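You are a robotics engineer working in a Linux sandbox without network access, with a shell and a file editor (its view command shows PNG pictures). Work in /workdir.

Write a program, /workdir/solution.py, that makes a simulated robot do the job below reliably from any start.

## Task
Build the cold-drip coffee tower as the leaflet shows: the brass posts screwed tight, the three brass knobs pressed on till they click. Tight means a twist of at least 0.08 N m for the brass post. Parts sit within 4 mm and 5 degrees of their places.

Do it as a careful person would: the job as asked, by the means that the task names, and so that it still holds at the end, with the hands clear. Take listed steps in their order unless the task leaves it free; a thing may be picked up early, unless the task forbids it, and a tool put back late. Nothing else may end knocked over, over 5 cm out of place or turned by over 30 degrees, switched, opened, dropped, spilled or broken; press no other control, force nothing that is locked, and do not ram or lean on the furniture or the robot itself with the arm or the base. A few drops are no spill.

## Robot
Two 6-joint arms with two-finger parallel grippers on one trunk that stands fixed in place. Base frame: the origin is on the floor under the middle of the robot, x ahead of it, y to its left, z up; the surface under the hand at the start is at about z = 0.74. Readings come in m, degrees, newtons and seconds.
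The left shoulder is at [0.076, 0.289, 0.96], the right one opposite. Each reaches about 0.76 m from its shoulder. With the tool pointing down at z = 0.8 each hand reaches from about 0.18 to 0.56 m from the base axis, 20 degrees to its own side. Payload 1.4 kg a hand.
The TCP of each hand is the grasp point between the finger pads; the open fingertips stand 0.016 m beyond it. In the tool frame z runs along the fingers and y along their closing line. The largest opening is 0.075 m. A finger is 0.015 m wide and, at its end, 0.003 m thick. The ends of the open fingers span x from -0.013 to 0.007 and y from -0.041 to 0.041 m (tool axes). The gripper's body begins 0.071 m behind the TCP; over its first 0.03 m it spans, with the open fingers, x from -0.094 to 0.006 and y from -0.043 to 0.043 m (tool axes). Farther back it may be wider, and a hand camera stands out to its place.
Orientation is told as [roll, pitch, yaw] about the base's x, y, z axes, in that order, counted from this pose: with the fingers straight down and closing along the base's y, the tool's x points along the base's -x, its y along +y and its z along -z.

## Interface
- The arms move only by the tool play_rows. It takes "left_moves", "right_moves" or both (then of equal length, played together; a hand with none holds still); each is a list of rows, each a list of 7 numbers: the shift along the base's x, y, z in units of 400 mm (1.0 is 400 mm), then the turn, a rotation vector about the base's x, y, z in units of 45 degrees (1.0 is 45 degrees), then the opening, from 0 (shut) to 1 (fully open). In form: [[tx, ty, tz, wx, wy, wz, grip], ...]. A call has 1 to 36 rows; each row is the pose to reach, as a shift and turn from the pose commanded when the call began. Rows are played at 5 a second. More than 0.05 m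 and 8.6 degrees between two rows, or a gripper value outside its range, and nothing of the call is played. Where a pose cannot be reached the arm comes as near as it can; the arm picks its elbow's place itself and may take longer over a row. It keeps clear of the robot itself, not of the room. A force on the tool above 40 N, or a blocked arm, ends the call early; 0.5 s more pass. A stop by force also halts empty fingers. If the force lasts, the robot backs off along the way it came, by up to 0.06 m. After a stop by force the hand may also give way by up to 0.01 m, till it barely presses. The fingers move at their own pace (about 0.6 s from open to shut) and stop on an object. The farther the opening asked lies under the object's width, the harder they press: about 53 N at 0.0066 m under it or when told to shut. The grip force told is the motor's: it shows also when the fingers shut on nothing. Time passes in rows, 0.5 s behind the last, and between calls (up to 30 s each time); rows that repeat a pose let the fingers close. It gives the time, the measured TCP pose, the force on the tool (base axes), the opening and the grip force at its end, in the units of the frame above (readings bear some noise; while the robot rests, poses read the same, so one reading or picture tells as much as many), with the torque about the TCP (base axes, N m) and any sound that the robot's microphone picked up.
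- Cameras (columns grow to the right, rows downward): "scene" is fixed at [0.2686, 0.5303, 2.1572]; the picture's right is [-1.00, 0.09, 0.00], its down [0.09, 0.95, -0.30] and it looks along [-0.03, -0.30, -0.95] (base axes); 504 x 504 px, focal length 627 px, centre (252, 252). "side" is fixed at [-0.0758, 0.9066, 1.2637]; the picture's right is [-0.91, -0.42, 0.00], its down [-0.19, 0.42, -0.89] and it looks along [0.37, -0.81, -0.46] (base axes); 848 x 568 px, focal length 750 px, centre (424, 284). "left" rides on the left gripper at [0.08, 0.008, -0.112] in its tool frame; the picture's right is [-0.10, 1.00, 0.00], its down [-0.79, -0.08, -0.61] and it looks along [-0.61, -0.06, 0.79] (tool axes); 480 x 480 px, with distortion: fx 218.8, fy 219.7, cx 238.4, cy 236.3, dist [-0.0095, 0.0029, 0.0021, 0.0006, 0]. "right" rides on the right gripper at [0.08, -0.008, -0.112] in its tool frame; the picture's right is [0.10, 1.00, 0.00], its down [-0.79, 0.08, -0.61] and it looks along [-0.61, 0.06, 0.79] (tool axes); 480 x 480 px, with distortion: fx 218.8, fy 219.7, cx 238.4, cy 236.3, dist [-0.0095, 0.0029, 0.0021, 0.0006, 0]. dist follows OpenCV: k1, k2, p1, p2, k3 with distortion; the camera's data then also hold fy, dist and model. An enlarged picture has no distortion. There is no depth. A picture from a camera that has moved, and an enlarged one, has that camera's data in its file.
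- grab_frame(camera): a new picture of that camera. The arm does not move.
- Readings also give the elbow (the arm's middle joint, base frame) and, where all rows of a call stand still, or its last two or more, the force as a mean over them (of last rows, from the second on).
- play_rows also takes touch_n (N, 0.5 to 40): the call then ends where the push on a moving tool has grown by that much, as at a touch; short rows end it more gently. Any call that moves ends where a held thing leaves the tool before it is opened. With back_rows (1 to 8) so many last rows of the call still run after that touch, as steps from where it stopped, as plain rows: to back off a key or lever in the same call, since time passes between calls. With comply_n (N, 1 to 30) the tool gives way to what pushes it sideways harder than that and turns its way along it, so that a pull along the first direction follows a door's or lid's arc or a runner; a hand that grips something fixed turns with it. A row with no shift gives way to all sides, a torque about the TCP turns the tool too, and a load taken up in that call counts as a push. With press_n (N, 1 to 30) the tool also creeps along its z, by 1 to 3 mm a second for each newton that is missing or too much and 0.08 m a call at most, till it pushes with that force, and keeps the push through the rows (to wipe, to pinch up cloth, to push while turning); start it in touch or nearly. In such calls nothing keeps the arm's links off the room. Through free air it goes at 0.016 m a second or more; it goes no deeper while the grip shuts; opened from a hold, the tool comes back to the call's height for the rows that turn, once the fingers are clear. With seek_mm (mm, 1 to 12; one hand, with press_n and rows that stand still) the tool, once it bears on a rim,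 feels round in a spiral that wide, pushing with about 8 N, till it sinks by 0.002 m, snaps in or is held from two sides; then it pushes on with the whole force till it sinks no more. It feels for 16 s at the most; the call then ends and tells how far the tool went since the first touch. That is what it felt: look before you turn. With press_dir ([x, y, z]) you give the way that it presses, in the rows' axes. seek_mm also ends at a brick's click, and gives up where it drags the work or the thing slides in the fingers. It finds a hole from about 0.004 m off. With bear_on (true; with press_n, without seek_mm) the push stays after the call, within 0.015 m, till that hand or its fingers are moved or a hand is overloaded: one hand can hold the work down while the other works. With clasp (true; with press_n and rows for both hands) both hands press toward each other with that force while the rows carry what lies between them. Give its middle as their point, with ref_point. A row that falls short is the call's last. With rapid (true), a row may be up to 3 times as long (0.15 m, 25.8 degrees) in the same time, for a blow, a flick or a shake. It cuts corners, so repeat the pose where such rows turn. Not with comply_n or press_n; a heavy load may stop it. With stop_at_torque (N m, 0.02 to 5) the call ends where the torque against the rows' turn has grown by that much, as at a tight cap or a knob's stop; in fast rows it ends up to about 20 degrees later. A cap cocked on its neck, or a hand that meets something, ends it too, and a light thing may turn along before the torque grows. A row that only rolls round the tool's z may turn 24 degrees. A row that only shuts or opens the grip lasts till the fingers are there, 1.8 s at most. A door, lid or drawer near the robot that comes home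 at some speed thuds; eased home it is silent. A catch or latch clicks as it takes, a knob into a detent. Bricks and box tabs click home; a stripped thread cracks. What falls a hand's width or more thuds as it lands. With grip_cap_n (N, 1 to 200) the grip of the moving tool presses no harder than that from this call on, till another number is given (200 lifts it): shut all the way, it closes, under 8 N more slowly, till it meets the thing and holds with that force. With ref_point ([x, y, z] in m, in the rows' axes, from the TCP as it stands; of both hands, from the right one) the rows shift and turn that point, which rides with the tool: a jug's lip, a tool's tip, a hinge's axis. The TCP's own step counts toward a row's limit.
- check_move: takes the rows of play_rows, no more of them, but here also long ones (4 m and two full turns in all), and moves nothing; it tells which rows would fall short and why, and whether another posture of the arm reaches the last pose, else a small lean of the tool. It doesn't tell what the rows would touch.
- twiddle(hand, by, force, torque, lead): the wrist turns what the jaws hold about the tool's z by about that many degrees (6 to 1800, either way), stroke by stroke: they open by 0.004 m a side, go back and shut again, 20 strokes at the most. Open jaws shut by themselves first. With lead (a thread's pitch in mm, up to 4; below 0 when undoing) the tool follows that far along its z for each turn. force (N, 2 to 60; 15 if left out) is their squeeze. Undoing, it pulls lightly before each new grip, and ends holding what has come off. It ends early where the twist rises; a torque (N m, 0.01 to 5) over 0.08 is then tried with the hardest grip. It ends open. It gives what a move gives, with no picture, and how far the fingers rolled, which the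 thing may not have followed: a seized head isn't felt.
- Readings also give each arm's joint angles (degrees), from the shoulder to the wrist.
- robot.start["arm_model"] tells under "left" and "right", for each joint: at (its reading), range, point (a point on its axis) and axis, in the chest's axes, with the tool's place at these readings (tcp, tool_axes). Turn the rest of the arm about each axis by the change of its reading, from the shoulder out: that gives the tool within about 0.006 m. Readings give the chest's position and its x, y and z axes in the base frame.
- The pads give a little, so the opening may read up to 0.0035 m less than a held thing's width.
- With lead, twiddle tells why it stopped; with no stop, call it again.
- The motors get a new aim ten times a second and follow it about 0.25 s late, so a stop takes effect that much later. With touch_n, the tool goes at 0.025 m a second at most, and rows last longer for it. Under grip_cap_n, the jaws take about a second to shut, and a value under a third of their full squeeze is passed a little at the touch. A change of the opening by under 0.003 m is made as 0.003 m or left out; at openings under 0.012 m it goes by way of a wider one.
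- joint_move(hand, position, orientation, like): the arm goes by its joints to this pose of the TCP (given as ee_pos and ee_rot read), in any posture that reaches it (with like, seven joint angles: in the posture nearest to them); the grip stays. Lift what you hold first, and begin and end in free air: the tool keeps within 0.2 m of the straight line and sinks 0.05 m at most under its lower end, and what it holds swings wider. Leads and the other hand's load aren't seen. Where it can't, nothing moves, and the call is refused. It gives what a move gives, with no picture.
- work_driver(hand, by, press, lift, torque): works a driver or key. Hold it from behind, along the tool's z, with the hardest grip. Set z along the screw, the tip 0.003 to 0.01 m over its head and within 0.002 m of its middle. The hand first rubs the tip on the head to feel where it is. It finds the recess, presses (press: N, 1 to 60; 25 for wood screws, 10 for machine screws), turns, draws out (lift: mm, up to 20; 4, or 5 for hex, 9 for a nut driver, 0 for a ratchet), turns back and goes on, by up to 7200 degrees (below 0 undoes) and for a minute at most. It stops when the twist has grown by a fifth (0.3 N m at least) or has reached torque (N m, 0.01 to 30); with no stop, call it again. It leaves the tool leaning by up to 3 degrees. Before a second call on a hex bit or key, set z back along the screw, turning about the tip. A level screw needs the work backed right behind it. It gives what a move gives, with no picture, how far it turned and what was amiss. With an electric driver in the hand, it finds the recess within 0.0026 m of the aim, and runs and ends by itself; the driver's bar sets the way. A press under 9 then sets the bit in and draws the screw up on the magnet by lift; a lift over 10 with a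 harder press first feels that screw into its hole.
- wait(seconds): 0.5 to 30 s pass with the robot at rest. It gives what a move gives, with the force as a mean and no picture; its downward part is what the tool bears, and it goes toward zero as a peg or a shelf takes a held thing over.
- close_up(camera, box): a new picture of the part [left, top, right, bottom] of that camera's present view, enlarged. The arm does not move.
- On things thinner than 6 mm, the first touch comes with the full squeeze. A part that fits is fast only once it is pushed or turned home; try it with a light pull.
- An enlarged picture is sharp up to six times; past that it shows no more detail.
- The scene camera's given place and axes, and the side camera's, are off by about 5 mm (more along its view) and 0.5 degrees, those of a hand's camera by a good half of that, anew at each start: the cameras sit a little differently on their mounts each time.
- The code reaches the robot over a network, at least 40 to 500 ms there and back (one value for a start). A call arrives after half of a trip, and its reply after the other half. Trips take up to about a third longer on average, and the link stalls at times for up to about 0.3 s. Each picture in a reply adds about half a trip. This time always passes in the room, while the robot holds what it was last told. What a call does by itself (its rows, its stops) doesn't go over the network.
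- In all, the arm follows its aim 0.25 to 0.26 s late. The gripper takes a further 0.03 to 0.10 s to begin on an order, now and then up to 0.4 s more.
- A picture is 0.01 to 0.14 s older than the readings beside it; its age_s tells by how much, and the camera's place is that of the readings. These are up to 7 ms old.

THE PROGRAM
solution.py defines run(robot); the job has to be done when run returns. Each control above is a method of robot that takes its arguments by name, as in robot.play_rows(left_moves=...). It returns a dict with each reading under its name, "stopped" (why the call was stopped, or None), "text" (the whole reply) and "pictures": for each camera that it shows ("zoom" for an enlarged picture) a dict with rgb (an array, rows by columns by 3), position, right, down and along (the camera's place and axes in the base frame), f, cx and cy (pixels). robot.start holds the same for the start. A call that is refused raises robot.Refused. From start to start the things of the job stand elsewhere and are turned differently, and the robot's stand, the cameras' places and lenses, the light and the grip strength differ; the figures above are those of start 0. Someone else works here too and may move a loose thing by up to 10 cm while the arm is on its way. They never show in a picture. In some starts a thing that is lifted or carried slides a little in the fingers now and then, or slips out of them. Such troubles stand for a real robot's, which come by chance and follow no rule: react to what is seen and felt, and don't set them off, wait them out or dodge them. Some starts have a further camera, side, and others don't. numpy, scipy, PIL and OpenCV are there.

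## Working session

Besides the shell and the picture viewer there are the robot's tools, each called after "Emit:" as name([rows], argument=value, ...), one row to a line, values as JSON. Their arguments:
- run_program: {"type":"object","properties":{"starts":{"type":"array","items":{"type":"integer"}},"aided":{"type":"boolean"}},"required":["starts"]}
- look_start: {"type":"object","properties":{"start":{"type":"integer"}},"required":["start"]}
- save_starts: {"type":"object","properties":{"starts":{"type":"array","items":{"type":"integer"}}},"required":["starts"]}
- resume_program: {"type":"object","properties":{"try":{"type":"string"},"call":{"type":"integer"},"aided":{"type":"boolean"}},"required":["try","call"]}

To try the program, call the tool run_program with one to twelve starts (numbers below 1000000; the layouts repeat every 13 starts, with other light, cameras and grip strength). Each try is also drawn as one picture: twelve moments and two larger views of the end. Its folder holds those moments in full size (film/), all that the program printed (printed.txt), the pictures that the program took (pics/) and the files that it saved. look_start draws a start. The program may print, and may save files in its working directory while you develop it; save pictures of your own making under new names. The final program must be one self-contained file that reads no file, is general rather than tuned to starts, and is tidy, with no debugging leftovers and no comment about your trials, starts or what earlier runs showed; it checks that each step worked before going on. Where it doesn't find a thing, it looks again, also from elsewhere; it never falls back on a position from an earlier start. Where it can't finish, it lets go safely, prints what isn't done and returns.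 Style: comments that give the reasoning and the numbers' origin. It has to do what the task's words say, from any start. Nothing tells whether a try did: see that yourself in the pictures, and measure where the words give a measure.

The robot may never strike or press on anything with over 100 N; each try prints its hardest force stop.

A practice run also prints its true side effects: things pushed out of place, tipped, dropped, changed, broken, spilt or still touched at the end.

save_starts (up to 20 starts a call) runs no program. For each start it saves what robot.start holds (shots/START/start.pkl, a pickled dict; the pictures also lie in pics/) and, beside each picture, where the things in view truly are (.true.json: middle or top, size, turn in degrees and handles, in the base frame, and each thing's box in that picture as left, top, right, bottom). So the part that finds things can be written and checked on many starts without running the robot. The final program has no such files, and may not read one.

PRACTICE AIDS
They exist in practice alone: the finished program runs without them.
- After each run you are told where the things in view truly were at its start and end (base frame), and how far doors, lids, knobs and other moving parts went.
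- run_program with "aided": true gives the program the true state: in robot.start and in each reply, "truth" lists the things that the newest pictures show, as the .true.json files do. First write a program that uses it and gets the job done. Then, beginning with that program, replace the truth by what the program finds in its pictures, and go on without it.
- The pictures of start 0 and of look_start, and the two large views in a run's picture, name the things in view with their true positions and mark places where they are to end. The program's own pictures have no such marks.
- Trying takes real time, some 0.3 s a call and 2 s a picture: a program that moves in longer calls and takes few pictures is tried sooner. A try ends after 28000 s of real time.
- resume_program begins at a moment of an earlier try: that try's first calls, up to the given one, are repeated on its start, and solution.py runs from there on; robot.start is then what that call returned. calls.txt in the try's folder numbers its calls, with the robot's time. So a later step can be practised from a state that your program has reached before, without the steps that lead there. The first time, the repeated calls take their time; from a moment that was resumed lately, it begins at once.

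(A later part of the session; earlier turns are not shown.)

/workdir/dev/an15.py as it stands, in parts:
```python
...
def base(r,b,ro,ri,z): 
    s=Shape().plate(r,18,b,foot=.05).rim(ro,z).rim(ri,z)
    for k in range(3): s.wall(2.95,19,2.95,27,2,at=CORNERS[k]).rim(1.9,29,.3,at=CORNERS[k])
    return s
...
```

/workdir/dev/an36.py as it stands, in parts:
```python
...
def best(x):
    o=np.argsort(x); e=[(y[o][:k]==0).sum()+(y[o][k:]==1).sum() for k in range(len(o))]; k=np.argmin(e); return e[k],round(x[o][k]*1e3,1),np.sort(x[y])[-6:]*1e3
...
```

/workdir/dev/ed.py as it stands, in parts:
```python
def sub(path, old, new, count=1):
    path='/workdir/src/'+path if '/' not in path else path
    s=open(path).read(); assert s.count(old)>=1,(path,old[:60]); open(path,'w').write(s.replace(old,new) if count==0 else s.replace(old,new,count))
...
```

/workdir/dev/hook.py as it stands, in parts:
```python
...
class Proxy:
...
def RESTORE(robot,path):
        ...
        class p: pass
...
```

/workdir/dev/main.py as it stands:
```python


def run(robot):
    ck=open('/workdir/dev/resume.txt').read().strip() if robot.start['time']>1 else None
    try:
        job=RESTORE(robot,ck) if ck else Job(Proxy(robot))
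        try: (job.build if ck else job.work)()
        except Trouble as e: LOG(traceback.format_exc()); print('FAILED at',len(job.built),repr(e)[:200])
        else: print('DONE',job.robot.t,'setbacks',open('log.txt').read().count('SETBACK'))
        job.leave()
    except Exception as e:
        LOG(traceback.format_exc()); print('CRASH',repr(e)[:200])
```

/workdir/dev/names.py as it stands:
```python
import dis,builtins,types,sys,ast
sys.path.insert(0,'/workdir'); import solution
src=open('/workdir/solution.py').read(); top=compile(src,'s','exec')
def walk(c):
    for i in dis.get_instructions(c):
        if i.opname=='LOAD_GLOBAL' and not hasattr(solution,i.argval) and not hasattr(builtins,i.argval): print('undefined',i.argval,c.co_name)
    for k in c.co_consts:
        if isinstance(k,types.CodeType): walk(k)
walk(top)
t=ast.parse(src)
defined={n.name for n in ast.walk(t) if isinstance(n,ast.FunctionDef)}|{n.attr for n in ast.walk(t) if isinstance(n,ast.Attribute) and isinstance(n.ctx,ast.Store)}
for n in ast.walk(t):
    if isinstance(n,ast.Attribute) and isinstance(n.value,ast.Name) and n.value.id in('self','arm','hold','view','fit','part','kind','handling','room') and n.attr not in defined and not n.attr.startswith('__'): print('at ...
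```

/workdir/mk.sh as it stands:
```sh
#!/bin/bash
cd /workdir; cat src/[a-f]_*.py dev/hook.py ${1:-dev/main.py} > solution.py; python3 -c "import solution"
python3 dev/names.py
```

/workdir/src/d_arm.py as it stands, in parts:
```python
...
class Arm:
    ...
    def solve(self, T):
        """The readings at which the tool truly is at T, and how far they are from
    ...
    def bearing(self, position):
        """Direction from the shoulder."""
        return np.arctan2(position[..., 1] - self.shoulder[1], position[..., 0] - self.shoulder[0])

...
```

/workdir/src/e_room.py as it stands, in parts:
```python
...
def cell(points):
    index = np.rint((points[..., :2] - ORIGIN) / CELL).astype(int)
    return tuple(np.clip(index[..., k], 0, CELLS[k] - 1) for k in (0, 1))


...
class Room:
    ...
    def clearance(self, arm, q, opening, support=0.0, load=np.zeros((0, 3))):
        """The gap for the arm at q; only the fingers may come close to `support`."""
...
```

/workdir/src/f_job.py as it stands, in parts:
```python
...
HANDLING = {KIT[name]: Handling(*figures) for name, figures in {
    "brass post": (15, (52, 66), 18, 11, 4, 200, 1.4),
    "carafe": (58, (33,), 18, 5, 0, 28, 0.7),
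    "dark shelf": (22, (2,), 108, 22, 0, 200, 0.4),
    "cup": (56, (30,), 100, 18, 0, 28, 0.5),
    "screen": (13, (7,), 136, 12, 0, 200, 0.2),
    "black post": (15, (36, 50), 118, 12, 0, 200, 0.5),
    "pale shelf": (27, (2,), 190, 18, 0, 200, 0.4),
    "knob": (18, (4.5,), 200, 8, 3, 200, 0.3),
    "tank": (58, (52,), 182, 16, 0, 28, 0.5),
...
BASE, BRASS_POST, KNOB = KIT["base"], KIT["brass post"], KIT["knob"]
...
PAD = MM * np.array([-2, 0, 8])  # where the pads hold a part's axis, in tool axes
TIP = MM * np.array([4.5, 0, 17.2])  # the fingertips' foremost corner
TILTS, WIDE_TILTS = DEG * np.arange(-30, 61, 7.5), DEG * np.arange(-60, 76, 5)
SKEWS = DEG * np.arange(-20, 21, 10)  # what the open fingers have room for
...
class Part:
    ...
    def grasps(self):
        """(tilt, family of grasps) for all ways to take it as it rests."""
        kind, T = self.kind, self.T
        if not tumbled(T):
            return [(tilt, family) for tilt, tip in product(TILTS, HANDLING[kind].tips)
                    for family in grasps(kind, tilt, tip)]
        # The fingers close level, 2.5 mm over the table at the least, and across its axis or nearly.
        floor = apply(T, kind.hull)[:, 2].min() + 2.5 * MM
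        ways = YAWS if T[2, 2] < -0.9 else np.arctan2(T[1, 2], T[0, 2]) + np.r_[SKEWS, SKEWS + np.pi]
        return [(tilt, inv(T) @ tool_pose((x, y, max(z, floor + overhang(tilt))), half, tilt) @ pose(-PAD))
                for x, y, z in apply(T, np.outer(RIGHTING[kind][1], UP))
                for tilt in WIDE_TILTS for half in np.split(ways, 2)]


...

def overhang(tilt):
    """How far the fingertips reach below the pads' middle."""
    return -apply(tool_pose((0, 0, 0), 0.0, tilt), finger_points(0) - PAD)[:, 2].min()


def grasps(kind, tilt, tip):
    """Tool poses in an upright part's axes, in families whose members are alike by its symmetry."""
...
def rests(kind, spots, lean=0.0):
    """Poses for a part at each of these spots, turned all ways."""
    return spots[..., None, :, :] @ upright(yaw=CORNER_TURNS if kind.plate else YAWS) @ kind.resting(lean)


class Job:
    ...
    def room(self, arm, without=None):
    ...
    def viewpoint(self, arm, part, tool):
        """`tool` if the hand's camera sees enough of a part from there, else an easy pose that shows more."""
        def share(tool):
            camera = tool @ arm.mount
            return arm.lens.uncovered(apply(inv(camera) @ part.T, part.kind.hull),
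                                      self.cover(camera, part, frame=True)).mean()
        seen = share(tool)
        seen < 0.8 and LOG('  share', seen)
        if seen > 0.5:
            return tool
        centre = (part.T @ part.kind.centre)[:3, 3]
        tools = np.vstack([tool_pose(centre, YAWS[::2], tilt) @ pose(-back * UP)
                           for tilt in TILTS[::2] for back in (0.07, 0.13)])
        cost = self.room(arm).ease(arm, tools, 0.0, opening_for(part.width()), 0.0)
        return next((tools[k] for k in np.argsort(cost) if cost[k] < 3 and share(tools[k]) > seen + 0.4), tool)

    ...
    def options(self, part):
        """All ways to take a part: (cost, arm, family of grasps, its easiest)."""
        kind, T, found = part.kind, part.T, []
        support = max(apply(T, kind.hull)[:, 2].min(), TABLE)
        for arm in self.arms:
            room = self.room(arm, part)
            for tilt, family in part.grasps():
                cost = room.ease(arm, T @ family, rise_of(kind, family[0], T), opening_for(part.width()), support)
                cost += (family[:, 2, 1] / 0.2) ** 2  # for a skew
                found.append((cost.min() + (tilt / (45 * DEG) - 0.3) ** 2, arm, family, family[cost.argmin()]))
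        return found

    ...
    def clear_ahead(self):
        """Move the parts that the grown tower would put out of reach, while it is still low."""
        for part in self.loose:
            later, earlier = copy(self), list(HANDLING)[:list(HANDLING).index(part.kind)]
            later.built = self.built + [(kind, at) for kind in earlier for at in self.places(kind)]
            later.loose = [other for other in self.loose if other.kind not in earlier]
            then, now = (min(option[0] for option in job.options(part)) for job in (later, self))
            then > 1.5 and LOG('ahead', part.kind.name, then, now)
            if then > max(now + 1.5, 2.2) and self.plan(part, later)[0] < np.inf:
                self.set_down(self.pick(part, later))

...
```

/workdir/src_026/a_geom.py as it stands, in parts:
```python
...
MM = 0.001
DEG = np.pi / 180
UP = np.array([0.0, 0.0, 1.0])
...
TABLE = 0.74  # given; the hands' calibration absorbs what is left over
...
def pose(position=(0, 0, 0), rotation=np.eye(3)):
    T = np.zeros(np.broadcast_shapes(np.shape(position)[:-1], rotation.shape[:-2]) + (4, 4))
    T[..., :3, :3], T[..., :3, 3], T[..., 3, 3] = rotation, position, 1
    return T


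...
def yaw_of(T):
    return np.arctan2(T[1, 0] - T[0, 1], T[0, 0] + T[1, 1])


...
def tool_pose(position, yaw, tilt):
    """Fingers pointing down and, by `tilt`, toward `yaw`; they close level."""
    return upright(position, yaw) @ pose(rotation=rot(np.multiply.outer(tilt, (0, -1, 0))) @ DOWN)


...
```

View /workdir/shots/10/pics/000_scene.png

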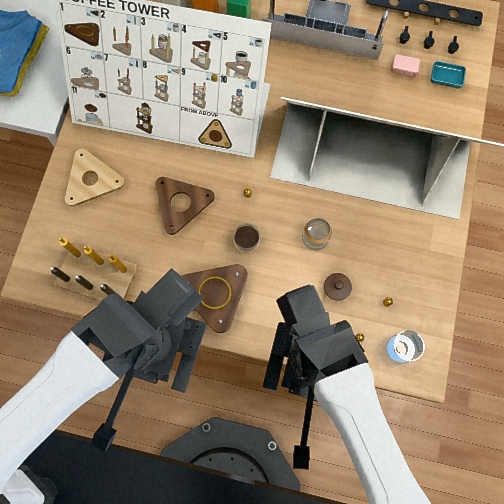

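```bash
cd /workdir; cat > dev/an70.py <<'E'
exec(open('/workdir/dev/lib.py').read())
for run in ['026_start75','024_start62']:
    job=RESTORE(None,_g.glob(f'runs/{run}/ck01_*')[0]); part=max((p for p in job.loose if p.kind is KNOB),key=lambda p:p.T[0,3]); arm=job.arms[0]
    print(run,part.T[:3,3],job.base[:3,3],yaw_of(job.base)/DEG,arm.errors[:3]*1e3,arm.errors[3:9]/DEG,arm.bearing(part.T[:3,3])/DEG, 'stand',job.stands[cell(part.T[:3,3]+np.outer(np.arange(0,.1,.02),(1,0,0)))])
    for name,loose in (('all',job.loose),('none',[part])):
        j=copy(job); j.loose=loose; room=j.room(arm,part); print(name)
        for tilt in (42,45,48,51,54,57):
            yaws=arm.bearing(part.T[:3,3])+DEG*np.arange(-30,31,7.5)
            tools=tool_pose(part.T[:3,3]+(4.5*MM+overhang(tilt*DEG))*UP,yaws,tilt*DEG)@pose(-PAD)
            q,sl=arm.solve(tools); gap=room.clearance(arm,q,0.033,TABLE)
            print(tilt,' '.join('%3.0f/%3.0f'%(s/DEG,g*1e3) for s,g in zip(sl,gap)))
E
python3 dev/an70.py
```

```text
026_start75 [0.71 0.1  0.74] [0.48 0.11 0.74] -34.70101256678059 [-19.61   3.35  -0.86] [-0.77 -1.28  0.07 -3.11 -1.74 -4.41] -17.338792878120888 stand [0.74 0.74 0.74 0.74 0.76]
all
42 -12/  2 -12/ -4 -12/ -3 -12/  0 -12/  0 -12/  0 -12/  4 -12/  2 -12/  0
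45 -12/  2 -12/ -1 -12/  0 -12/  2 -12/  4 -12/  4 -12/  4 -12/  4 -12/  0
48 -12/  2 -12/  2 -12/  2 -12/  4 -12/  4 -12/  4 -12/  4 -12/ -5 -12/  2
51 -12/  2 -12/  4 -12/  4 -12/  4 -12/  4 -12/ -3 -12/ -3 -12/ -3 -12/ -3
54 -12/ -4 -12/  2  -2/  4   6/  4   8/  4   6/-12  -1/-12 -12/-12 -12/-11
57 -12/-14   0/ -4  11/ -4  16/ -4  17/ -4  16/-21  12/-21   1/-21 -12/-21
none
42 -12/ 30 -12/ 22 -12/ 15 -12/ 15 -12/ 15 -12/ 15 -12/  7 -12/  7 -12/  7
45 -12/ 22 -12/ 22 -12/ 15 -12/ 10 -12/ 10 -12/ 10 -12/  4 -12/  4 -12/  0
48 -12/ 15 -12/ 15 -12/ 15 -12/ 10 -12/  4 -12/  4 -12/  4 -12/ -5 -12/  2
51 -12/ 10 -12/ 10 -12/ 10 -12/ 10 -12/  4 -12/ -3 -12/ -3 -12/ -3 -12/ -3
54 -12/  4 -12/  4  -2/  4   6/  4   8/  4   6/-12  -1/-12 -12/-12 -12/-11
57 -12/ -3   0/ -4  11/ -4  16/ -4  17/ -4  16/-21  12/-21   1/-21 -12/-21
024_start62 [0.72 0.08 0.74] [0.49 0.08 0.74] -34.51102850954208 [ -7.91 -26.89  -0.67] [-1.   -1.44  0.28 -3.2  -1.72 -4.31] -18.639341031705097 stand [0.74 0.74 0.74 0.74 0.74]
all
42 -12/ 10 -12/ 10 -12/  4 -12/  2 -12/  2 -12/  2 -12/  2 -12/  0 -12/  0
45 -12/ 10 -12/ 10 -12/  4 -12/  4 -12/  4 -12/  4 -12/  4 -12/  2 -12/  4
48 -12/ 10 -12/ 10 -12/  4 -12/  4  -4/  4  -5/  4 -12/  4 -12/  2 -12/  0
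51 -12/  2 -12/  2   3/  4  10/  4  12/  4  11/ -3   8/ -3  -3/ -3 -12/ -3
54 -12/ -5   4/ -5  14/  4  19/  0  21/  0  20/-12  17/-12  11/-12  -4/-12
57  -2/-14  14/-14  21/ -4  25/ -4  27/ -4  26/-21  24/-21  19/-21  10/-21
none
42 -12/ 30 -12/ 30 -12/ 22 -12/ 15 -12/ 15 -12/ 15 -12/ 15 -12/  7 -12/  7
45 -12/ 22 -12/ 22 -12/ 22 -12/ 15 -12/ 10 -12/ 10 -12/ 10 -12/  2 -12/  4
48 -12/ 15 -12/ 15 -12/ 15 -12/ 15  -4/  4  -5/  4 -12/  4 -12/  2 -12/  0
51 -12/ 10 -12/ 10   3/ 10  10/ 10  12/  4  11/ -3   8/ -3  -3/ -3 -12/ -3
54 -12/  4   4/  4  14/  4  19/  4  21/  4  20/-12  17/-12  11/-12  -4/-12
57  -2/ -4  14/ -4  21/ -4  25/ -4  27/ -4  26/-21  24/-21  19/-21  10/-21
```

```bash
cd /workdir; cat > /tmp/e3.py <<'E'
exec(open('dev/ed.py').read())
sub('f_job.py','TILTS, WIDE_TILTS = DEG * np.arange(-30, 61, 7.5), DEG * np.arange(-60, 76, 5)','''# At full reach only a narrow band of tilts is left before the camera would meet the table.
TILTS, WIDE_TILTS = DEG * np.r_[-30:46:7.5, 48:61:2], DEG * np.arange(-60, 76, 5)''')
sub('f_job.py','"knob": (18, (4.5,),','"knob": (18, (4.5, 8),')
sub('f_job.py','"screen": (13, (7,),','"screen": (13, (7, 12),')
sub('f_job.py','''        """(tilt, family of grasps) for all ways to take it as it rests."""''','''        """(cost, family of grasps) for all ways to take it as it rests; a low, steep grasp is best."""''')
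sub('f_job.py','''            return [(tilt, family) for tilt, tip in product(TILTS, HANDLING[kind].tips)
                    for family in grasps(kind, tilt, tip)]''','''            return [(slant(tilt) + 0.4 * k, family) for tilt, (k, tip) in product(TILTS, enumerate(HANDLING[kind].tips))
                    for family in grasps(kind, tilt, tip)]''')
sub('f_job.py','return [(tilt, inv(T) @ tool_pose','return [(slant(tilt), inv(T) @ tool_pose')
sub('f_job.py','for tilt, family in part.grasps():','for extra, family in part.grasps():')
sub('f_job.py','cost.min() + (tilt / (45 * DEG) - 0.3) ** 2, arm','cost.min() + extra, arm')
sub('f_job.py','''def overhang(tilt):''','''def slant(tilt):
    """The cost of a tilt; a slight one gives the camera the best view."""
    return (tilt / (45 * DEG) - 0.3) ** 2


def overhang(tilt):''')
sub('f_job.py','for tilt in TILTS[::2] for back','for tilt in WIDE_TILTS[6:-5:3] for back')
sub('f_job.py','if then > max(now + 1.5, 2.2) and','if then > max(now + 1.5, 2.2) and')
E
python3 /tmp/e3.py && ./mk.sh; python3 dev/an44.py 026_start75 024_start62 & python3 dev/an44.py 026_start74 026_start65; wait
```

```text
attr? fit any 1099
74 sh0.79brst sh0.62brst knob:l48/2.2 12s+19s
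75 AHEAD knob [0.71 0.1 ] 4.8 -> [ 0.48 -0.15] AHEAD cup [0.6  0.08] 2.0 -> [ 0.5  -0.02] sh0.75brst cafe:r50/3.7STAGE 17s+17s
62 AHEAD cup [0.62 0.05] 2.1 -> [ 0.51 -0.05] sh0.64brst cafe:r50/3.7STAGE knob:l54/3.4 13s+19s
65 sh0.72scen blst:l-22/2.8 sh0.52blst blst:l-0/3.7STAGE blst:l-22/3.4 missing knob 11s+28s
```

```bash
cd /workdir
./mk.sh
```

```text
attr? fit any 1099
```

Emit:
run_program(starts=[78,91,80,93,87,100,113,88,101,114,86,81])

```text
start 78: the program ran to its end; ended at 1675 s after 953 calls; force stops 0; side effects: none; picture: runs/029_start78/film.png
truly, at the start (base frame, m): tower base middle [0.308, -0.094, 0.754], turned 64.0 degrees; black post middle [0.188, 0.302, 0.799], turned -92.0 degrees; black post middle [0.186, 0.25, 0.799], turned -92.0 degrees; black post middle [0.185, 0.198, 0.799], turned -92.0 degrees; dark shelf middle [0.37, 0.17, 0.745], turned -176.0 degrees; pale shelf middle [0.286, 0.441, 0.745], turned 53.0 degrees; glass carafe middle [0.236, -0.331, 0.774], turned 2.0 degrees; grounds cup middle [0.45, -0.286, 0.764], turned -176.0 degrees; drip screen middle [0.197, 0.055, 0.75], turned 93.0 degrees; blue water tank middle [0.406, -0.392, 0.779], turned -61.0 degrees; tank lid middle [0.333, -0.257, 0.755], turned -114.0 degrees; brass post middle [0.244, 0.301, 0.81], turned -92.0 degrees; brass knob middle [0.33, 0.051, 0.75], turned 123.0 degrees; brass post middle [0.242, 0.249, 0.81], turned -92.0 degrees; brass knob middle [0.187, -0.199, 0.75], turned -114.0 degrees; brass post middle [0.241, 0.197, 0.81], turned -92.0 degrees
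truly, at the end (base frame, m): tower base middle [0.308, -0.094, 0.754], turned 64.0 degrees; black post middle [0.372, -0.067, 0.903], turned 102.0 degrees; black post middle [0.268, -0.074, 0.903], turned 92.0 degrees; black post middle [0.326, -0.16, 0.903], turned -148.0 degrees; dark shelf middle [0.322, -0.116, 0.853], turned -176.0 degrees; pale shelf middle [0.334, -0.092, 0.935], turned -56.0 degrees; glass carafe middle [0.32, -0.101, 0.792], turned 7.0 degrees; grounds cup middle [0.321, -0.1, 0.864], turned -162.0 degrees; drip screen middle [0.322, -0.1, 0.887], turned 18.0 degrees; blue water tank middle [0.321, -0.099, 0.961], turned -7.0 degrees; tank lid middle [0.322, -0.1, 1.008], turned -111.0 degrees; brass post middle [0.268, -0.074, 0.814], turned 161.0 degrees; brass knob middle [0.372, -0.067, 0.95], turned 128.0 degrees; brass post middle [0.326, -0.16, 0.814], turned -128.0 degrees; brass knob middle [0.268, -0.074, 0.95], turned -69.0 degrees; brass post middle [0.371, -0.067, 0.814], turned -157.0 degrees
DONE 1663.7 setbacks 0

start 91: the program ran to its end; ended at 1688 s after 968 calls; force stops 0; side effects: none; picture: runs/029_start91/film.png
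truly, at the start (base frame, m): tower base middle [0.308, -0.094, 0.754], turned 64.0 degrees; black post middle [0.188, 0.302, 0.799], turned -92.0 degrees; black post middle [0.186, 0.25, 0.799], turned -92.0 degrees; black post middle [0.185, 0.198, 0.799], turned -92.0 degrees; dark shelf middle [0.37, 0.17, 0.745], turned -176.0 degrees; pale shelf middle [0.286, 0.441, 0.745], turned 53.0 degrees; glass carafe middle [0.236, -0.331, 0.774], turned 2.0 degrees; grounds cup middle [0.45, -0.286, 0.764], turned -176.0 degrees; drip screen middle [0.197, 0.055, 0.75], turned 93.0 degrees; blue water tank middle [0.406, -0.392, 0.779], turned -61.0 degrees; tank lid middle [0.333, -0.257, 0.755], turned -114.0 degrees; brass post middle [0.244, 0.301, 0.81], turned -92.0 degrees; brass knob middle [0.33, 0.051, 0.75], turned 123.0 degrees; brass post middle [0.242, 0.249, 0.81], turned -92.0 degrees; brass knob middle [0.187, -0.199, 0.75], turned -114.0 degrees; brass post middle [0.241, 0.197, 0.81], turned -92.0 degrees
truly, at the end (base frame, m): tower base middle [0.307, -0.093, 0.754], turned 64.0 degrees; black post middle [0.37, -0.066, 0.903], turned 102.0 degrees; black post middle [0.267, -0.073, 0.903], turned 92.0 degrees; black post middle [0.325, -0.16, 0.903], turned -147.0 degrees; dark shelf middle [0.321, -0.115, 0.853], turned -176.0 degrees; pale shelf middle [0.334, -0.091, 0.935], turned -56.0 degrees; glass carafe middle [0.32, -0.101, 0.792], turned 8.0 degrees; grounds cup middle [0.32, -0.1, 0.864], turned -122.0 degrees; drip screen middle [0.32, -0.1, 0.887], turned 16.0 degrees; blue water tank middle [0.321, -0.1, 0.961], turned -8.0 degrees; tank lid middle [0.321, -0.1, 1.008], turned -110.0 degrees; brass post middle [0.267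, -0.073, 0.814], turned 168.0 degrees; brass knob middle [0.37, -0.066, 0.95], turned 128.0 degrees; brass post middle [0.325, -0.16, 0.814], turned -119.0 degrees; brass knob middle [0.267, -0.073, 0.95], turned -79.0 degrees; brass post middle [0.371, -0.066, 0.814], turned -156.0 degrees
DONE 1677.3 setbacks 0

start 80: the program ran to its end; ended at 1481 s after 1004 calls; force stops 0; side effects: none; picture: runs/029_start80/film.png
truly, at the start (base frame, m): tower base middle [0.434, -0.037, 0.754], turned 67.0 degrees; black post middle [0.346, 0.254, 0.799], turned -115.0 degrees; black post middle [0.324, 0.207, 0.799], turned -115.0 degrees; black post middle [0.302, 0.16, 0.799], turned -115.0 degrees; dark shelf middle [0.549, 0.176, 0.745], turned 171.0 degrees; pale shelf middle [0.534, 0.347, 0.745], turned 148.0 degrees; glass carafe middle [0.34, -0.352, 0.774], turned 107.0 degrees; grounds cup middle [0.477, -0.201, 0.764], turned -159.0 degrees; drip screen middle [0.344, -0.197, 0.75], turned 87.0 degrees; blue water tank middle [0.574, -0.249, 0.779], turned -180.0 degrees; tank lid middle [0.512, -0.378, 0.755], turned 84.0 degrees; brass post middle [0.397, 0.23, 0.81], turned -115.0 degrees; brass knob middle [0.582, -0.065, 0.75], turned -3.0 degrees; brass post middle [0.375, 0.183, 0.81], turned -115.0 degrees; brass knob middle [0.294, -0.086, 0.75], turned 71.0 degrees; brass post middle [0.352, 0.136, 0.81], turned -115.0 degrees
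truly, at the end (base frame, m): tower base middle [0.433, -0.035, 0.754], turned 68.0 degrees; black post middle [0.391, -0.018, 0.903], turned -147.0 degrees; black post middle [0.455, -0.1, 0.903], turned -148.0 degrees; black post middle [0.494, -0.004, 0.903], turned -136.0 degrees; dark shelf middle [0.448, -0.056, 0.853], turned -172.0 degrees; pale shelf middle [0.432, -0.035, 0.935], turned 68.0 degrees; glass carafe middle [0.446, -0.042, 0.793], turned 128.0 degrees; grounds cup middle [0.445, -0.041, 0.864], turned -130.0 degrees; drip screen middle [0.446, -0.04, 0.887], turned 105.0 degrees; blue water tank middle [0.445, -0.041, 0.961], turned -152.0 degrees; tank lid middle [0.445, -0.041, 1.008], turned 121.0 degrees; brass post middle [0.391, -0.018, 0.814], turned -146.0 degrees; brass knob middle [0.391, -0.018, 0.95], turned -25.0 degrees; brass post middle [0.454, -0.1, 0.814], turned -148.0 degrees; brass knob middle [0.494, -0.004, 0.95], turned 110.0 degrees; brass post middle [0.494, -0.004, 0.814], turned -148.0 degrees
DONE 1470.2 setbacks 0

start 93: the program ran to its end; ended at 1628 s after 998 calls; force stops 0; side effects: none; picture: runs/029_start93/film.png
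truly, at the start (base frame, m): tower base middle [0.434, -0.037, 0.754], turned 67.0 degrees; black post middle [0.346, 0.254, 0.799], turned -115.0 degrees; black post middle [0.324, 0.207, 0.799], turned -115.0 degrees; black post middle [0.302, 0.16, 0.799], turned -115.0 degrees; dark shelf middle [0.549, 0.176, 0.745], turned 171.0 degrees; pale shelf middle [0.534, 0.347, 0.745], turned 148.0 degrees; glass carafe middle [0.34, -0.352, 0.774], turned 107.0 degrees; grounds cup middle [0.477, -0.201, 0.764], turned -159.0 degrees; drip screen middle [0.344, -0.197, 0.75], turned 87.0 degrees; blue water tank middle [0.574, -0.249, 0.779], turned -180.0 degrees; tank lid middle [0.512, -0.378, 0.755], turned 84.0 degrees; brass post middle [0.397, 0.23, 0.81], turned -115.0 degrees; brass knob middle [0.582, -0.065, 0.75], turned -3.0 degrees; brass post middle [0.375, 0.183, 0.81], turned -115.0 degrees; brass knob middle [0.294, -0.086, 0.75], turned 71.0 degrees; brass post middle [0.352, 0.136, 0.81], turned -115.0 degrees
truly, at the end (base frame, m): tower base middle [0.432, -0.035, 0.754], turned 66.0 degrees; black post middle [0.39, -0.016, 0.903], turned -130.0 degrees; black post middle [0.452, -0.101, 0.903], turned -151.0 degrees; black post middle [0.494, -0.006, 0.903], turned -141.0 degrees; dark shelf middle [0.446, -0.056, 0.853], turned -174.0 degrees; pale shelf middle [0.432, -0.035, 0.935], turned 66.0 degrees; glass carafe middle [0.444, -0.042, 0.792], turned 142.0 degrees; grounds cup middle [0.445, -0.041, 0.864], turned -144.0 degrees; drip screen middle [0.446, -0.04, 0.887], turned 102.0 degrees; blue water tank middle [0.446, -0.041, 0.961], turned -144.0 degrees; tank lid middle [0.447, -0.041, 1.008], turned 128.0 degrees;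 brass post middle [0.391, -0.016, 0.814], turned -148.0 degrees; brass knob middle [0.39, -0.016, 0.95], turned -10.0 degrees; brass post middle [0.451, -0.101, 0.814], turned -140.0 degrees; brass knob middle [0.494, -0.006, 0.95], turned 108.0 degrees; brass post middle [0.494, -0.006, 0.814], turned -140.0 degrees
DONE 1615.8 setbacks 0

start 87: the program ran to its end; ended at 1499 s after 1078 calls; force stops 0; side effects: none; picture: runs/029_start87/film.png
truly, at the start (base frame, m): tower base middle [0.537, -0.046, 0.754], turned -98.0 degrees; black post middle [0.401, 0.305, 0.799], turned -93.0 degrees; black post middle [0.398, 0.253, 0.799], turned -93.0 degrees; black post middle [0.396, 0.202, 0.799], turned -93.0 degrees; dark shelf middle [0.572, 0.171, 0.745], turned -91.0 degrees; pale shelf middle [0.566, 0.345, 0.745], turned -89.0 degrees; glass carafe middle [0.602, -0.221, 0.774], turned -48.0 degrees; grounds cup middle [0.417, -0.239, 0.764], turned -151.0 degrees; drip screen middle [0.401, -0.047, 0.75], turned -3.0 degrees; blue water tank middle [0.574, -0.31, 0.779], turned 8.0 degrees; tank lid middle [0.482, -0.399, 0.755], turned 36.0 degrees; brass post middle [0.456, 0.303, 0.81], turned -93.0 degrees; brass knob middle [0.648, -0.014, 0.75], turned 124.0 degrees; brass post middle [0.454, 0.251, 0.81], turned -93.0 degrees; brass knob middle [0.374, 0.011, 0.75], turned 115.0 degrees; brass post middle [0.452, 0.199, 0.81], turned -93.0 degrees
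truly, at the end (base frame, m): tower base middle [0.536, -0.047, 0.754], turned -98.0 degrees; black post middle [0.5, 0.011, 0.903], turned -122.0 degrees; black post middle [0.484, -0.091, 0.903], turned -121.0 degrees; black post middle [0.581, -0.054, 0.903], turned -132.0 degrees; dark shelf middle [0.536, -0.046, 0.853], turned -98.0 degrees; pale shelf middle [0.537, -0.047, 0.935], turned -99.0 degrees; glass carafe middle [0.52, -0.045, 0.792], turned 14.0 degrees; grounds cup middle [0.521, -0.044, 0.864], turned -109.0 degrees; drip screen middle [0.523, -0.043, 0.887], turned 18.0 degrees; blue water tank middle [0.524, -0.045, 0.961], turned 40.0 degrees; tank lid middle [0.525, -0.045, 1.008], turned 86.0 degrees; brass post middle [0.499, 0.011, 0.814], turned -115.0 degrees; brass knob middle [0.484, -0.091, 0.95], turned 134.0 degrees; brass post middle [0.484, -0.092, 0.814], turned -132.0 degrees; brass knob middle [0.581, -0.054, 0.95], turned 116.0 degrees; brass post middle [0.581, -0.054, 0.814], turned -142.0 degrees
DONE 1487.9 setbacks 0

start 100: the program ran to its end; ended at 1735 s after 1082 calls; force stops 0; side effects: none; picture: runs/029_start100/film.png
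truly, at the start (base frame, m): tower base middle [0.537, -0.046, 0.754], turned -98.0 degrees; black post middle [0.401, 0.305, 0.799], turned -93.0 degrees; black post middle [0.398, 0.253, 0.799], turned -93.0 degrees; black post middle [0.396, 0.202, 0.799], turned -93.0 degrees; dark shelf middle [0.572, 0.171, 0.745], turned -91.0 degrees; pale shelf middle [0.566, 0.345, 0.745], turned -89.0 degrees; glass carafe middle [0.602, -0.221, 0.774], turned -48.0 degrees; grounds cup middle [0.417, -0.239, 0.764], turned -151.0 degrees; drip screen middle [0.401, -0.047, 0.75], turned -3.0 degrees; blue water tank middle [0.574, -0.31, 0.779], turned 8.0 degrees; tank lid middle [0.482, -0.399, 0.755], turned 36.0 degrees; brass post middle [0.456, 0.303, 0.81], turned -93.0 degrees; brass knob middle [0.648, -0.014, 0.75], turned 124.0 degrees; brass post middle [0.454, 0.251, 0.81], turned -93.0 degrees; brass knob middle [0.374, 0.011, 0.75], turned 115.0 degrees; brass post middle [0.452, 0.199, 0.81], turned -93.0 degrees
truly, at the end (base frame, m): tower base middle [0.535, -0.048, 0.754], turned -100.0 degrees; black post middle [0.5, 0.011, 0.903], turned -123.0 degrees; black post middle [0.482, -0.092, 0.903], turned -123.0 degrees; black post middle [0.58, -0.056, 0.903], turned -124.0 degrees; dark shelf middle [0.535, -0.048, 0.853], turned -100.0 degrees; pale shelf middle [0.536, -0.049, 0.935], turned -100.0 degrees; glass carafe middle [0.52, -0.046, 0.792], turned 11.0 degrees; grounds cup middle [0.521, -0.044, 0.864], turned -111.0 degrees; drip screen middle [0.522, -0.044, 0.887], turned 26.0 degrees; blue water tank middle [0.522, -0.047, 0.961], turned 39.0 degrees; tank lid middle [0.521, -0.048, 1.008], turned 85.0 degrees; brass post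 middle [0.5, 0.011, 0.814], turned -118.0 degrees; brass knob middle [0.482, -0.092, 0.95], turned 131.0 degrees; brass post middle [0.482, -0.091, 0.814], turned -135.0 degrees; brass knob middle [0.58, -0.056, 0.95], turned 114.0 degrees; brass post middle [0.58, -0.056, 0.814], turned -143.0 degrees
DONE 1722.9 setbacks 0

start 113: the program ran to its end; ended at 1863 s after 1132 calls; force stops 0; side effects: none; picture: runs/029_start113/film.png
truly, at the start (base frame, m): tower base middle [0.537, -0.046, 0.754], turned -98.0 degrees; black post middle [0.401, 0.305, 0.799], turned -93.0 degrees; black post middle [0.398, 0.253, 0.799], turned -93.0 degrees; black post middle [0.396, 0.202, 0.799], turned -93.0 degrees; dark shelf middle [0.572, 0.171, 0.745], turned -91.0 degrees; pale shelf middle [0.566, 0.345, 0.745], turned -89.0 degrees; glass carafe middle [0.602, -0.221, 0.774], turned -48.0 degrees; grounds cup middle [0.417, -0.239, 0.764], turned -151.0 degrees; drip screen middle [0.401, -0.047, 0.75], turned -3.0 degrees; blue water tank middle [0.574, -0.31, 0.779], turned 8.0 degrees; tank lid middle [0.482, -0.399, 0.755], turned 36.0 degrees; brass post middle [0.456, 0.303, 0.81], turned -93.0 degrees; brass knob middle [0.648, -0.014, 0.75], turned 124.0 degrees; brass post middle [0.454, 0.251, 0.81], turned -93.0 degrees; brass knob middle [0.374, 0.011, 0.75], turned 115.0 degrees; brass post middle [0.452, 0.199, 0.81], turned -93.0 degrees
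truly, at the end (base frame, m): tower base middle [0.536, -0.046, 0.754], turned -98.0 degrees; black post middle [0.499, 0.012, 0.903], turned -121.0 degrees; black post middle [0.484, -0.091, 0.903], turned -120.0 degrees; black post middle [0.581, -0.052, 0.903], turned -130.0 degrees; dark shelf middle [0.535, -0.046, 0.853], turned -98.0 degrees; pale shelf middle [0.536, -0.046, 0.935], turned -98.0 degrees; glass carafe middle [0.52, -0.044, 0.792], turned 14.0 degrees; grounds cup middle [0.52, -0.043, 0.864], turned -110.0 degrees; drip screen middle [0.519, -0.043, 0.887], turned 27.0 degrees; blue water tank middle [0.52, -0.044, 0.961], turned 40.0 degrees; tank lid middle [0.521, -0.044, 1.008], turned 87.0 degrees; brass post middle [0.499, 0.012, 0.814], turned -121.0 degrees; brass knob middle [0.484, -0.091, 0.95], turned 120.0 degrees; brass post middle [0.484, -0.091, 0.814], turned -126.0 degrees; brass knob middle [0.581, -0.052, 0.95], turned 119.0 degrees; brass post middle [0.58, -0.052, 0.814], turned -139.0 degrees
DONE 1850.3 setbacks 1

start 88: the program ran to its end; ended at 2323 s after 1537 calls; force stops 0; side effects: none; picture: runs/029_start88/film.png
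truly, at the start (base frame, m): tower base middle [0.489, 0.122, 0.754], turned -5.0 degrees; black post middle [0.446, 0.414, 0.799], turned -95.0 degrees; black post middle [0.441, 0.362, 0.799], turned -95.0 degrees; black post middle [0.436, 0.311, 0.799], turned -95.0 degrees; dark shelf middle [0.673, 0.218, 0.745], turned -153.0 degrees; pale shelf middle [0.659, 0.444, 0.745], turned 66.0 degrees; glass carafe middle [0.657, -0.07, 0.774], turned -90.0 degrees; grounds cup middle [0.613, 0.07, 0.764], turned 175.0 degrees; drip screen middle [0.463, -0.091, 0.75], turned 166.0 degrees; blue water tank middle [0.464, -0.283, 0.779], turned -40.0 degrees; tank lid middle [0.562, -0.137, 0.755], turned 156.0 degrees; brass post middle [0.502, 0.409, 0.81], turned -95.0 degrees; brass knob middle [0.554, -0.244, 0.75], turned 20.0 degrees; brass post middle [0.497, 0.357, 0.81], turned -95.0 degrees; brass knob middle [0.468, -0.2, 0.75], turned -42.0 degrees; brass post middle [0.492, 0.305, 0.81], turned -95.0 degrees
truly, at the end (base frame, m): tower base middle [0.488, 0.125, 0.754], turned -6.0 degrees; black post middle [0.432, 0.085, 0.903], turned -142.0 degrees; black post middle [0.493, 0.169, 0.903], turned -122.0 degrees; black post middle [0.535, 0.074, 0.903], turned -141.0 degrees; dark shelf middle [0.498, 0.101, 0.853], turned -126.0 degrees; pale shelf middle [0.488, 0.124, 0.935], turned -6.0 degrees; glass carafe middle [0.485, 0.11, 0.792], turned -29.0 degrees; grounds cup middle [0.487, 0.11, 0.864], turned 172.0 degrees; drip screen middle [0.488, 0.109, 0.887], turned -170.0 degrees; blue water tank middle [0.487, 0.11, 0.961], turned 0.0 degrees; tank lid middle [0.488, 0.109, 1.008], turned 169.0 degrees; brass post middle [0.431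, 0.085, 0.814], turned 6.0 degrees; brass knob middle [0.432, 0.085, 0.95], turned 112.0 degrees; brass post middle [0.493, 0.169, 0.814], turned -122.0 degrees; brass knob middle [0.493, 0.169, 0.95], turned -7.0 degrees; brass post middle [0.535, 0.074, 0.814], turned -122.0 degrees
DONE 2308.4 setbacks 6

start 101: the program ran to its end; ended at 2093 s after 1314 calls; force stops 0; side effects: none; picture: runs/029_start101/film.png
truly, at the start (base frame, m): tower base middle [0.489, 0.122, 0.754], turned -5.0 degrees; black post middle [0.446, 0.414, 0.799], turned -95.0 degrees; black post middle [0.441, 0.362, 0.799], turned -95.0 degrees; black post middle [0.436, 0.311, 0.799], turned -95.0 degrees; dark shelf middle [0.673, 0.218, 0.745], turned -153.0 degrees; pale shelf middle [0.659, 0.444, 0.745], turned 66.0 degrees; glass carafe middle [0.657, -0.07, 0.774], turned -90.0 degrees; grounds cup middle [0.613, 0.07, 0.764], turned 175.0 degrees; drip screen middle [0.463, -0.091, 0.75], turned 166.0 degrees; blue water tank middle [0.464, -0.283, 0.779], turned -40.0 degrees; tank lid middle [0.562, -0.137, 0.755], turned 156.0 degrees; brass post middle [0.502, 0.409, 0.81], turned -95.0 degrees; brass knob middle [0.554, -0.244, 0.75], turned 20.0 degrees; brass post middle [0.497, 0.357, 0.81], turned -95.0 degrees; brass knob middle [0.468, -0.2, 0.75], turned -42.0 degrees; brass post middle [0.492, 0.305, 0.81], turned -95.0 degrees
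truly, at the end (base frame, m): tower base middle [0.486, 0.124, 0.754], turned -2.0 degrees; black post middle [0.432, 0.081, 0.903], turned -139.0 degrees; black post middle [0.488, 0.168, 0.903], turned -129.0 degrees; black post middle [0.536, 0.076, 0.903], turned -137.0 degrees; dark shelf middle [0.499, 0.1, 0.853], turned -122.0 degrees; pale shelf middle [0.487, 0.123, 0.935], turned -3.0 degrees; glass carafe middle [0.485, 0.109, 0.792], turned -71.0 degrees; grounds cup middle [0.487, 0.109, 0.864], turned 163.0 degrees; drip screen middle [0.488, 0.108, 0.887], turned -165.0 degrees; blue water tank middle [0.486, 0.11, 0.961], turned 6.0 degrees; tank lid middle [0.486, 0.109, 1.008], turned 173.0 degrees; brass post middle [0.433, 0.081, 0.814], turned -123.0 degrees; brass knob middle [0.432, 0.081, 0.95], turned -16.0 degrees; brass post middle [0.488, 0.169, 0.814], turned -114.0 degrees; brass knob middle [0.488, 0.168, 0.95], turned -12.0 degrees; brass post middle [0.536, 0.077, 0.814], turned -117.0 degrees
DONE 2078.4 setbacks 2

start 114: the program ran to its end; ended at 1543 s after 1103 calls; force stops 0; side effects: none; picture: runs/029_start114/film.png
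truly, at the start (base frame, m): tower base middle [0.489, 0.122, 0.754], turned -5.0 degrees; black post middle [0.446, 0.414, 0.799], turned -95.0 degrees; black post middle [0.441, 0.362, 0.799], turned -95.0 degrees; black post middle [0.436, 0.311, 0.799], turned -95.0 degrees; dark shelf middle [0.673, 0.218, 0.745], turned -153.0 degrees; pale shelf middle [0.659, 0.444, 0.745], turned 66.0 degrees; glass carafe middle [0.657, -0.07, 0.774], turned -90.0 degrees; grounds cup middle [0.613, 0.07, 0.764], turned 175.0 degrees; drip screen middle [0.463, -0.091, 0.75], turned 166.0 degrees; blue water tank middle [0.464, -0.283, 0.779], turned -40.0 degrees; tank lid middle [0.562, -0.137, 0.755], turned 156.0 degrees; brass post middle [0.502, 0.409, 0.81], turned -95.0 degrees; brass knob middle [0.554, -0.244, 0.75], turned 20.0 degrees; brass post middle [0.497, 0.357, 0.81], turned -95.0 degrees; brass knob middle [0.468, -0.2, 0.75], turned -42.0 degrees; brass post middle [0.492, 0.305, 0.81], turned -95.0 degrees
truly, at the end (base frame, m): tower base middle [0.486, 0.124, 0.754], turned -3.0 degrees; black post middle [0.432, 0.082, 0.903], turned -140.0 degrees; black post middle [0.489, 0.169, 0.903], turned -119.0 degrees; black post middle [0.536, 0.075, 0.903], turned -137.0 degrees; dark shelf middle [0.498, 0.1, 0.853], turned -123.0 degrees; pale shelf middle [0.487, 0.124, 0.935], turned -4.0 degrees; glass carafe middle [0.484, 0.11, 0.792], turned -12.0 degrees; grounds cup middle [0.486, 0.107, 0.864], turned 172.0 degrees; drip screen middle [0.487, 0.107, 0.887], turned -167.0 degrees; blue water tank middle [0.487, 0.108, 0.961], turned 5.0 degrees; tank lid middle [0.488, 0.108, 1.008], turned 172.0 degrees; brass post middle [0.432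, 0.082, 0.814], turned -136.0 degrees; brass knob middle [0.432, 0.082, 0.95], turned 114.0 degrees; brass post middle [0.489, 0.169, 0.814], turned -128.0 degrees; brass knob middle [0.489, 0.169, 0.95], turned -13.0 degrees; brass post middle [0.536, 0.076, 0.814], turned -120.0 degrees
DONE 1529.2 setbacks 0

start 86: the program ran to its end; ended at 1565 s after 1041 calls; force stops 0; side effects: none; picture: runs/029_start86/film.png
truly, at the start (base frame, m): tower base middle [0.481, -0.019, 0.754], turned 4.0 degrees; black post middle [0.413, 0.307, 0.799], turned -81.0 degrees; black post middle [0.421, 0.255, 0.799], turned -81.0 degrees; black post middle [0.43, 0.204, 0.799], turned -81.0 degrees; dark shelf middle [0.609, 0.153, 0.745], turned -69.0 degrees; pale shelf middle [0.617, 0.375, 0.745], turned -116.0 degrees; glass carafe middle [0.652, -0.103, 0.774], turned -76.0 degrees; grounds cup middle [0.419, -0.228, 0.764], turned 70.0 degrees; drip screen middle [0.557, -0.163, 0.75], turned 172.0 degrees; blue water tank middle [0.641, -0.33, 0.779], turned -12.0 degrees; tank lid middle [0.575, -0.238, 0.755], turned -174.0 degrees; brass post middle [0.469, 0.315, 0.81], turned -81.0 degrees; brass knob middle [0.417, 0.133, 0.75], turned 173.0 degrees; brass post middle [0.477, 0.264, 0.81], turned -81.0 degrees; brass knob middle [0.452, -0.141, 0.75], turned -157.0 degrees; brass post middle [0.485, 0.213, 0.81], turned -81.0 degrees
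truly, at the end (base frame, m): tower base middle [0.482, -0.021, 0.754], turned 0.0 degrees; black post middle [0.483, 0.024, 0.903], turned -111.0 degrees; black post middle [0.431, -0.067, 0.903], turned -120.0 degrees; black post middle [0.535, -0.066, 0.903], turned -140.0 degrees; dark shelf middle [0.482, -0.022, 0.853], turned 0.0 degrees; pale shelf middle [0.469, -0.044, 0.935], turned 120.0 degrees; glass carafe middle [0.481, -0.037, 0.792], turned -75.0 degrees; drip screen middle [0.483, -0.036, 0.887], turned -158.0 degrees; blue water tank middle [0.482, -0.036, 0.961], turned 19.0 degrees; tank lid middle [0.483, -0.036, 1.008], turned -144.0 degrees; brass post middle [0.482, 0.024, 0.814], turned -120.0 degrees; brass knob middle [0.535, -0.066, 0.95], turned 143.0 degrees; brass post middle [0.43, -0.066, 0.814], turned -141.0 degrees; brass knob middle [0.43, -0.067, 0.95], turned 153.0 degrees; brass post middle [0.534, -0.066, 0.814], turned -109.0 degrees; brass knob middle [0.483, 0.024, 0.95], turned 69.0 degrees
DONE 1553.3 setbacks 0

start 81: the program ran to its end; ended at 1601 s after 1101 calls; force stops 0; side effects: none; picture: runs/029_start81/film.png
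truly, at the start (base frame, m): tower base middle [0.494, 0.058, 0.754], turned -94.0 degrees; black post middle [0.421, 0.315, 0.799], turned -100.0 degrees; black post middle [0.413, 0.263, 0.799], turned -100.0 degrees; black post middle [0.404, 0.212, 0.799], turned -100.0 degrees; dark shelf middle [0.637, 0.236, 0.745], turned -80.0 degrees; pale shelf middle [0.62, 0.447, 0.745], turned -157.0 degrees; glass carafe middle [0.627, 0.011, 0.774], turned -62.0 degrees; grounds cup middle [0.486, -0.317, 0.764], turned 130.0 degrees; drip screen middle [0.624, -0.161, 0.75], turned 112.0 degrees; blue water tank middle [0.47, -0.182, 0.779], turned 97.0 degrees; tank lid middle [0.37, -0.273, 0.755], turned -81.0 degrees; brass post middle [0.477, 0.305, 0.81], turned -100.0 degrees; brass knob middle [0.498, -0.082, 0.75], turned -56.0 degrees; brass post middle [0.468, 0.254, 0.81], turned -100.0 degrees; brass knob middle [0.355, -0.024, 0.75], turned -52.0 degrees; brass post middle [0.459, 0.203, 0.81], turned -100.0 degrees
truly, at the end (base frame, m): tower base middle [0.488, 0.058, 0.754], turned -97.0 degrees; black post middle [0.533, 0.052, 0.903], turned -96.0 degrees; black post middle [0.45, 0.115, 0.903], turned -117.0 degrees; black post middle [0.437, 0.012, 0.903], turned -116.0 degrees; dark shelf middle [0.488, 0.058, 0.853], turned -97.0 degrees; pale shelf middle [0.464, 0.048, 0.935], turned 143.0 degrees; glass carafe middle [0.472, 0.06, 0.793], turned -75.0 degrees; grounds cup middle [0.474, 0.061, 0.864], turned 174.0 degrees; drip screen middle [0.475, 0.062, 0.887], turned 114.0 degrees; blue water tank middle [0.474, 0.06, 0.961], turned 120.0 degrees; tank lid middle [0.474, 0.06, 1.008], turned -47.0 degrees; brass post middle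 [0.449, 0.115, 0.814], turned -114.0 degrees; brass knob middle [0.437, 0.012, 0.95], turned -21.0 degrees; brass post middle [0.533, 0.053, 0.814], turned -116.0 degrees; brass knob middle [0.533, 0.052, 0.95], turned -29.0 degrees; brass post middle [0.437, 0.012, 0.814], turned -128.0 degrees
DONE 1590.2 setbacks 1
```

```bash
cd /workdir; cp -r src src_029; grep -a "SETBACK\|ASTRAY\|STOPPED\|SHORT\|PRESS HOME\|  again\|HEARD [^s]" runs/029_*/log.txt | sed 's/runs.029_start//; s/.log.txt//' | cut -c1-150 | grep -v "again" ; grep -ac "  again" runs/029_*/log.txt | cut -d: -f2 | tr '\n' ' '; cat dev/stat.py; python3 dev/stat.py 029 INSPECT
```

```text
100:[925 1493] PRESS HOME left 3.6423926128185133 39.99999999999999
100:[984 1585] !! STOPPED stopped in row 2 (left hand): the arm was blocked; the commanded pose is now the measured 
100:[991 1591] PRESS HOME right 0.5574640198418574 22.499999999999996
101:[854 1405] !! STOPPED stopped in row 6 (left hand): the held thing left the tool; the commanded pose is now the 
101:[855 1406] !! SETBACK Lost('the left hand has lost what it held')
101:[1039 1638] PRESS HOME left 0.5463338327035074 25.0
101:[1072 1693] !! STOPPED stopped in row 4 (right hand): the held thing left the tool; the commanded pose is now the
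101:[1073 1694] !! SETBACK Lost('the right hand has lost what it held')
113:[888 1478] PRESS HOME right 8.08354025992042 54.99999999999999
113:[905 1506] !! STOPPED stopped in row 2 (right hand): the arm was blocked; the commanded pose is now the measured
113:[954 1590] !! SETBACK Lost('the knob is not where it was')
114:[938 1323] PRESS HOME left 0.5496017270648315 24.999999999999996
81:[579 891] !! STOPPED stopped in row 6 (left hand): the held thing left the tool; the commanded pose is now the 
81:[580 892] !! SETBACK Lost('the left hand has lost what it held')
87:[970 1350] !! STOPPED stopped in row 2 (left hand): the arm was blocked; the commanded pose is now the measured 
87:[977 1354] PRESS HOME right 0.585625196091395 22.499999999999996
88:[657 936] !! SETBACK Trouble('the brass post does not go in')
88:[679 980] !! SETBACK Lost('the brass post is not where it was')
88:[777 1109] !! SETBACK Trouble('no grasp of the brass post suits both its places')
88:[798 1154] !! SETBACK Trouble('no grasp of the brass post suits both its places')
88:[823 1203] !! SETBACK Trouble('no grasp of the brass post suits both its places')
88:[845 1248] !! SETBACK Trouble('no grasp of the brass post suits both its places')
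88:[1407 2117] PRESS HOME left 0.5503959733863092 24.999999999999996
11 7 2 2 7 2 1 5 10 3 6 0 import sys,re,glob,collections,numpy as np
np.set_printoptions(precision=1,suppress=True)
D=collections.defaultdict(list)
for f in glob.glob(f'/workdir/runs/{sys.argv[1]}_start*/log.txt'):
    for l in open(f):
        m=re.search(r'\] +(INSPECT|locate|held) ([a-z ]+?) ([\d.]+) \[(.*?)\]',l)
        if m: D[m[1],m[2]].append([float(m[3]),*map(float,m[4].split())])
for k in sorted(D):
    if k[0] in sys.argv[2:]:
        a=np.array(D[k]); print(*k,len(a),'score min %.2f med %.2f'%(a[:,0].min(),np.median(a[:,0])),'xy %.1f'%np.hypot(a[:,1],a[:,2]).max(),'z %.1f..%.1f'%(a[:,3].min(),a[:,3].max()),'rot %.1f'%np.linalg.norm(a[:,4:],axis=1).max())
INSPECT black post 36 score min 0.62 med 0.73 xy 1.3 z -0.7..1.3 rot 0.7
INSPECT brass post 72 score min 0.65 med 0.73 xy 0.4 z -0.2..3.9 rot 0.5
INSPECT carafe 12 score min 0.55 med 0.58 xy 1.4 z -1.1..-0.3 rot 0.8
INSPECT cup 12 score min 0.49 med 0.59 xy 2.4 z 0.1..0.7 rot 1.7
INSPECT dark shelf 12 score min 0.70 med 0.74 xy 0.9 z -0.2..0.5 rot 0.4
INSPECT knob 43 score min 0.49 med 0.57 xy 0.8 z -0.4..1.9 rot 0.4
INSPECT lid 12 score min 0.58 med 0.62 xy 2.7 z -1.2..0.2 rot 0.5
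INSPECT pale shelf 12 score min 0.66 med 0.71 xy 0.8 z -0.5..0.8 rot 0.9
INSPECT screen 12 score min 0.62 med 0.69 xy 2.0 z 0.7..1.6 rot 0.7
INSPECT tank 12 score min 0.53 med 0.60 xy 1.7 z -0.6..0.2 rot 0.4
```

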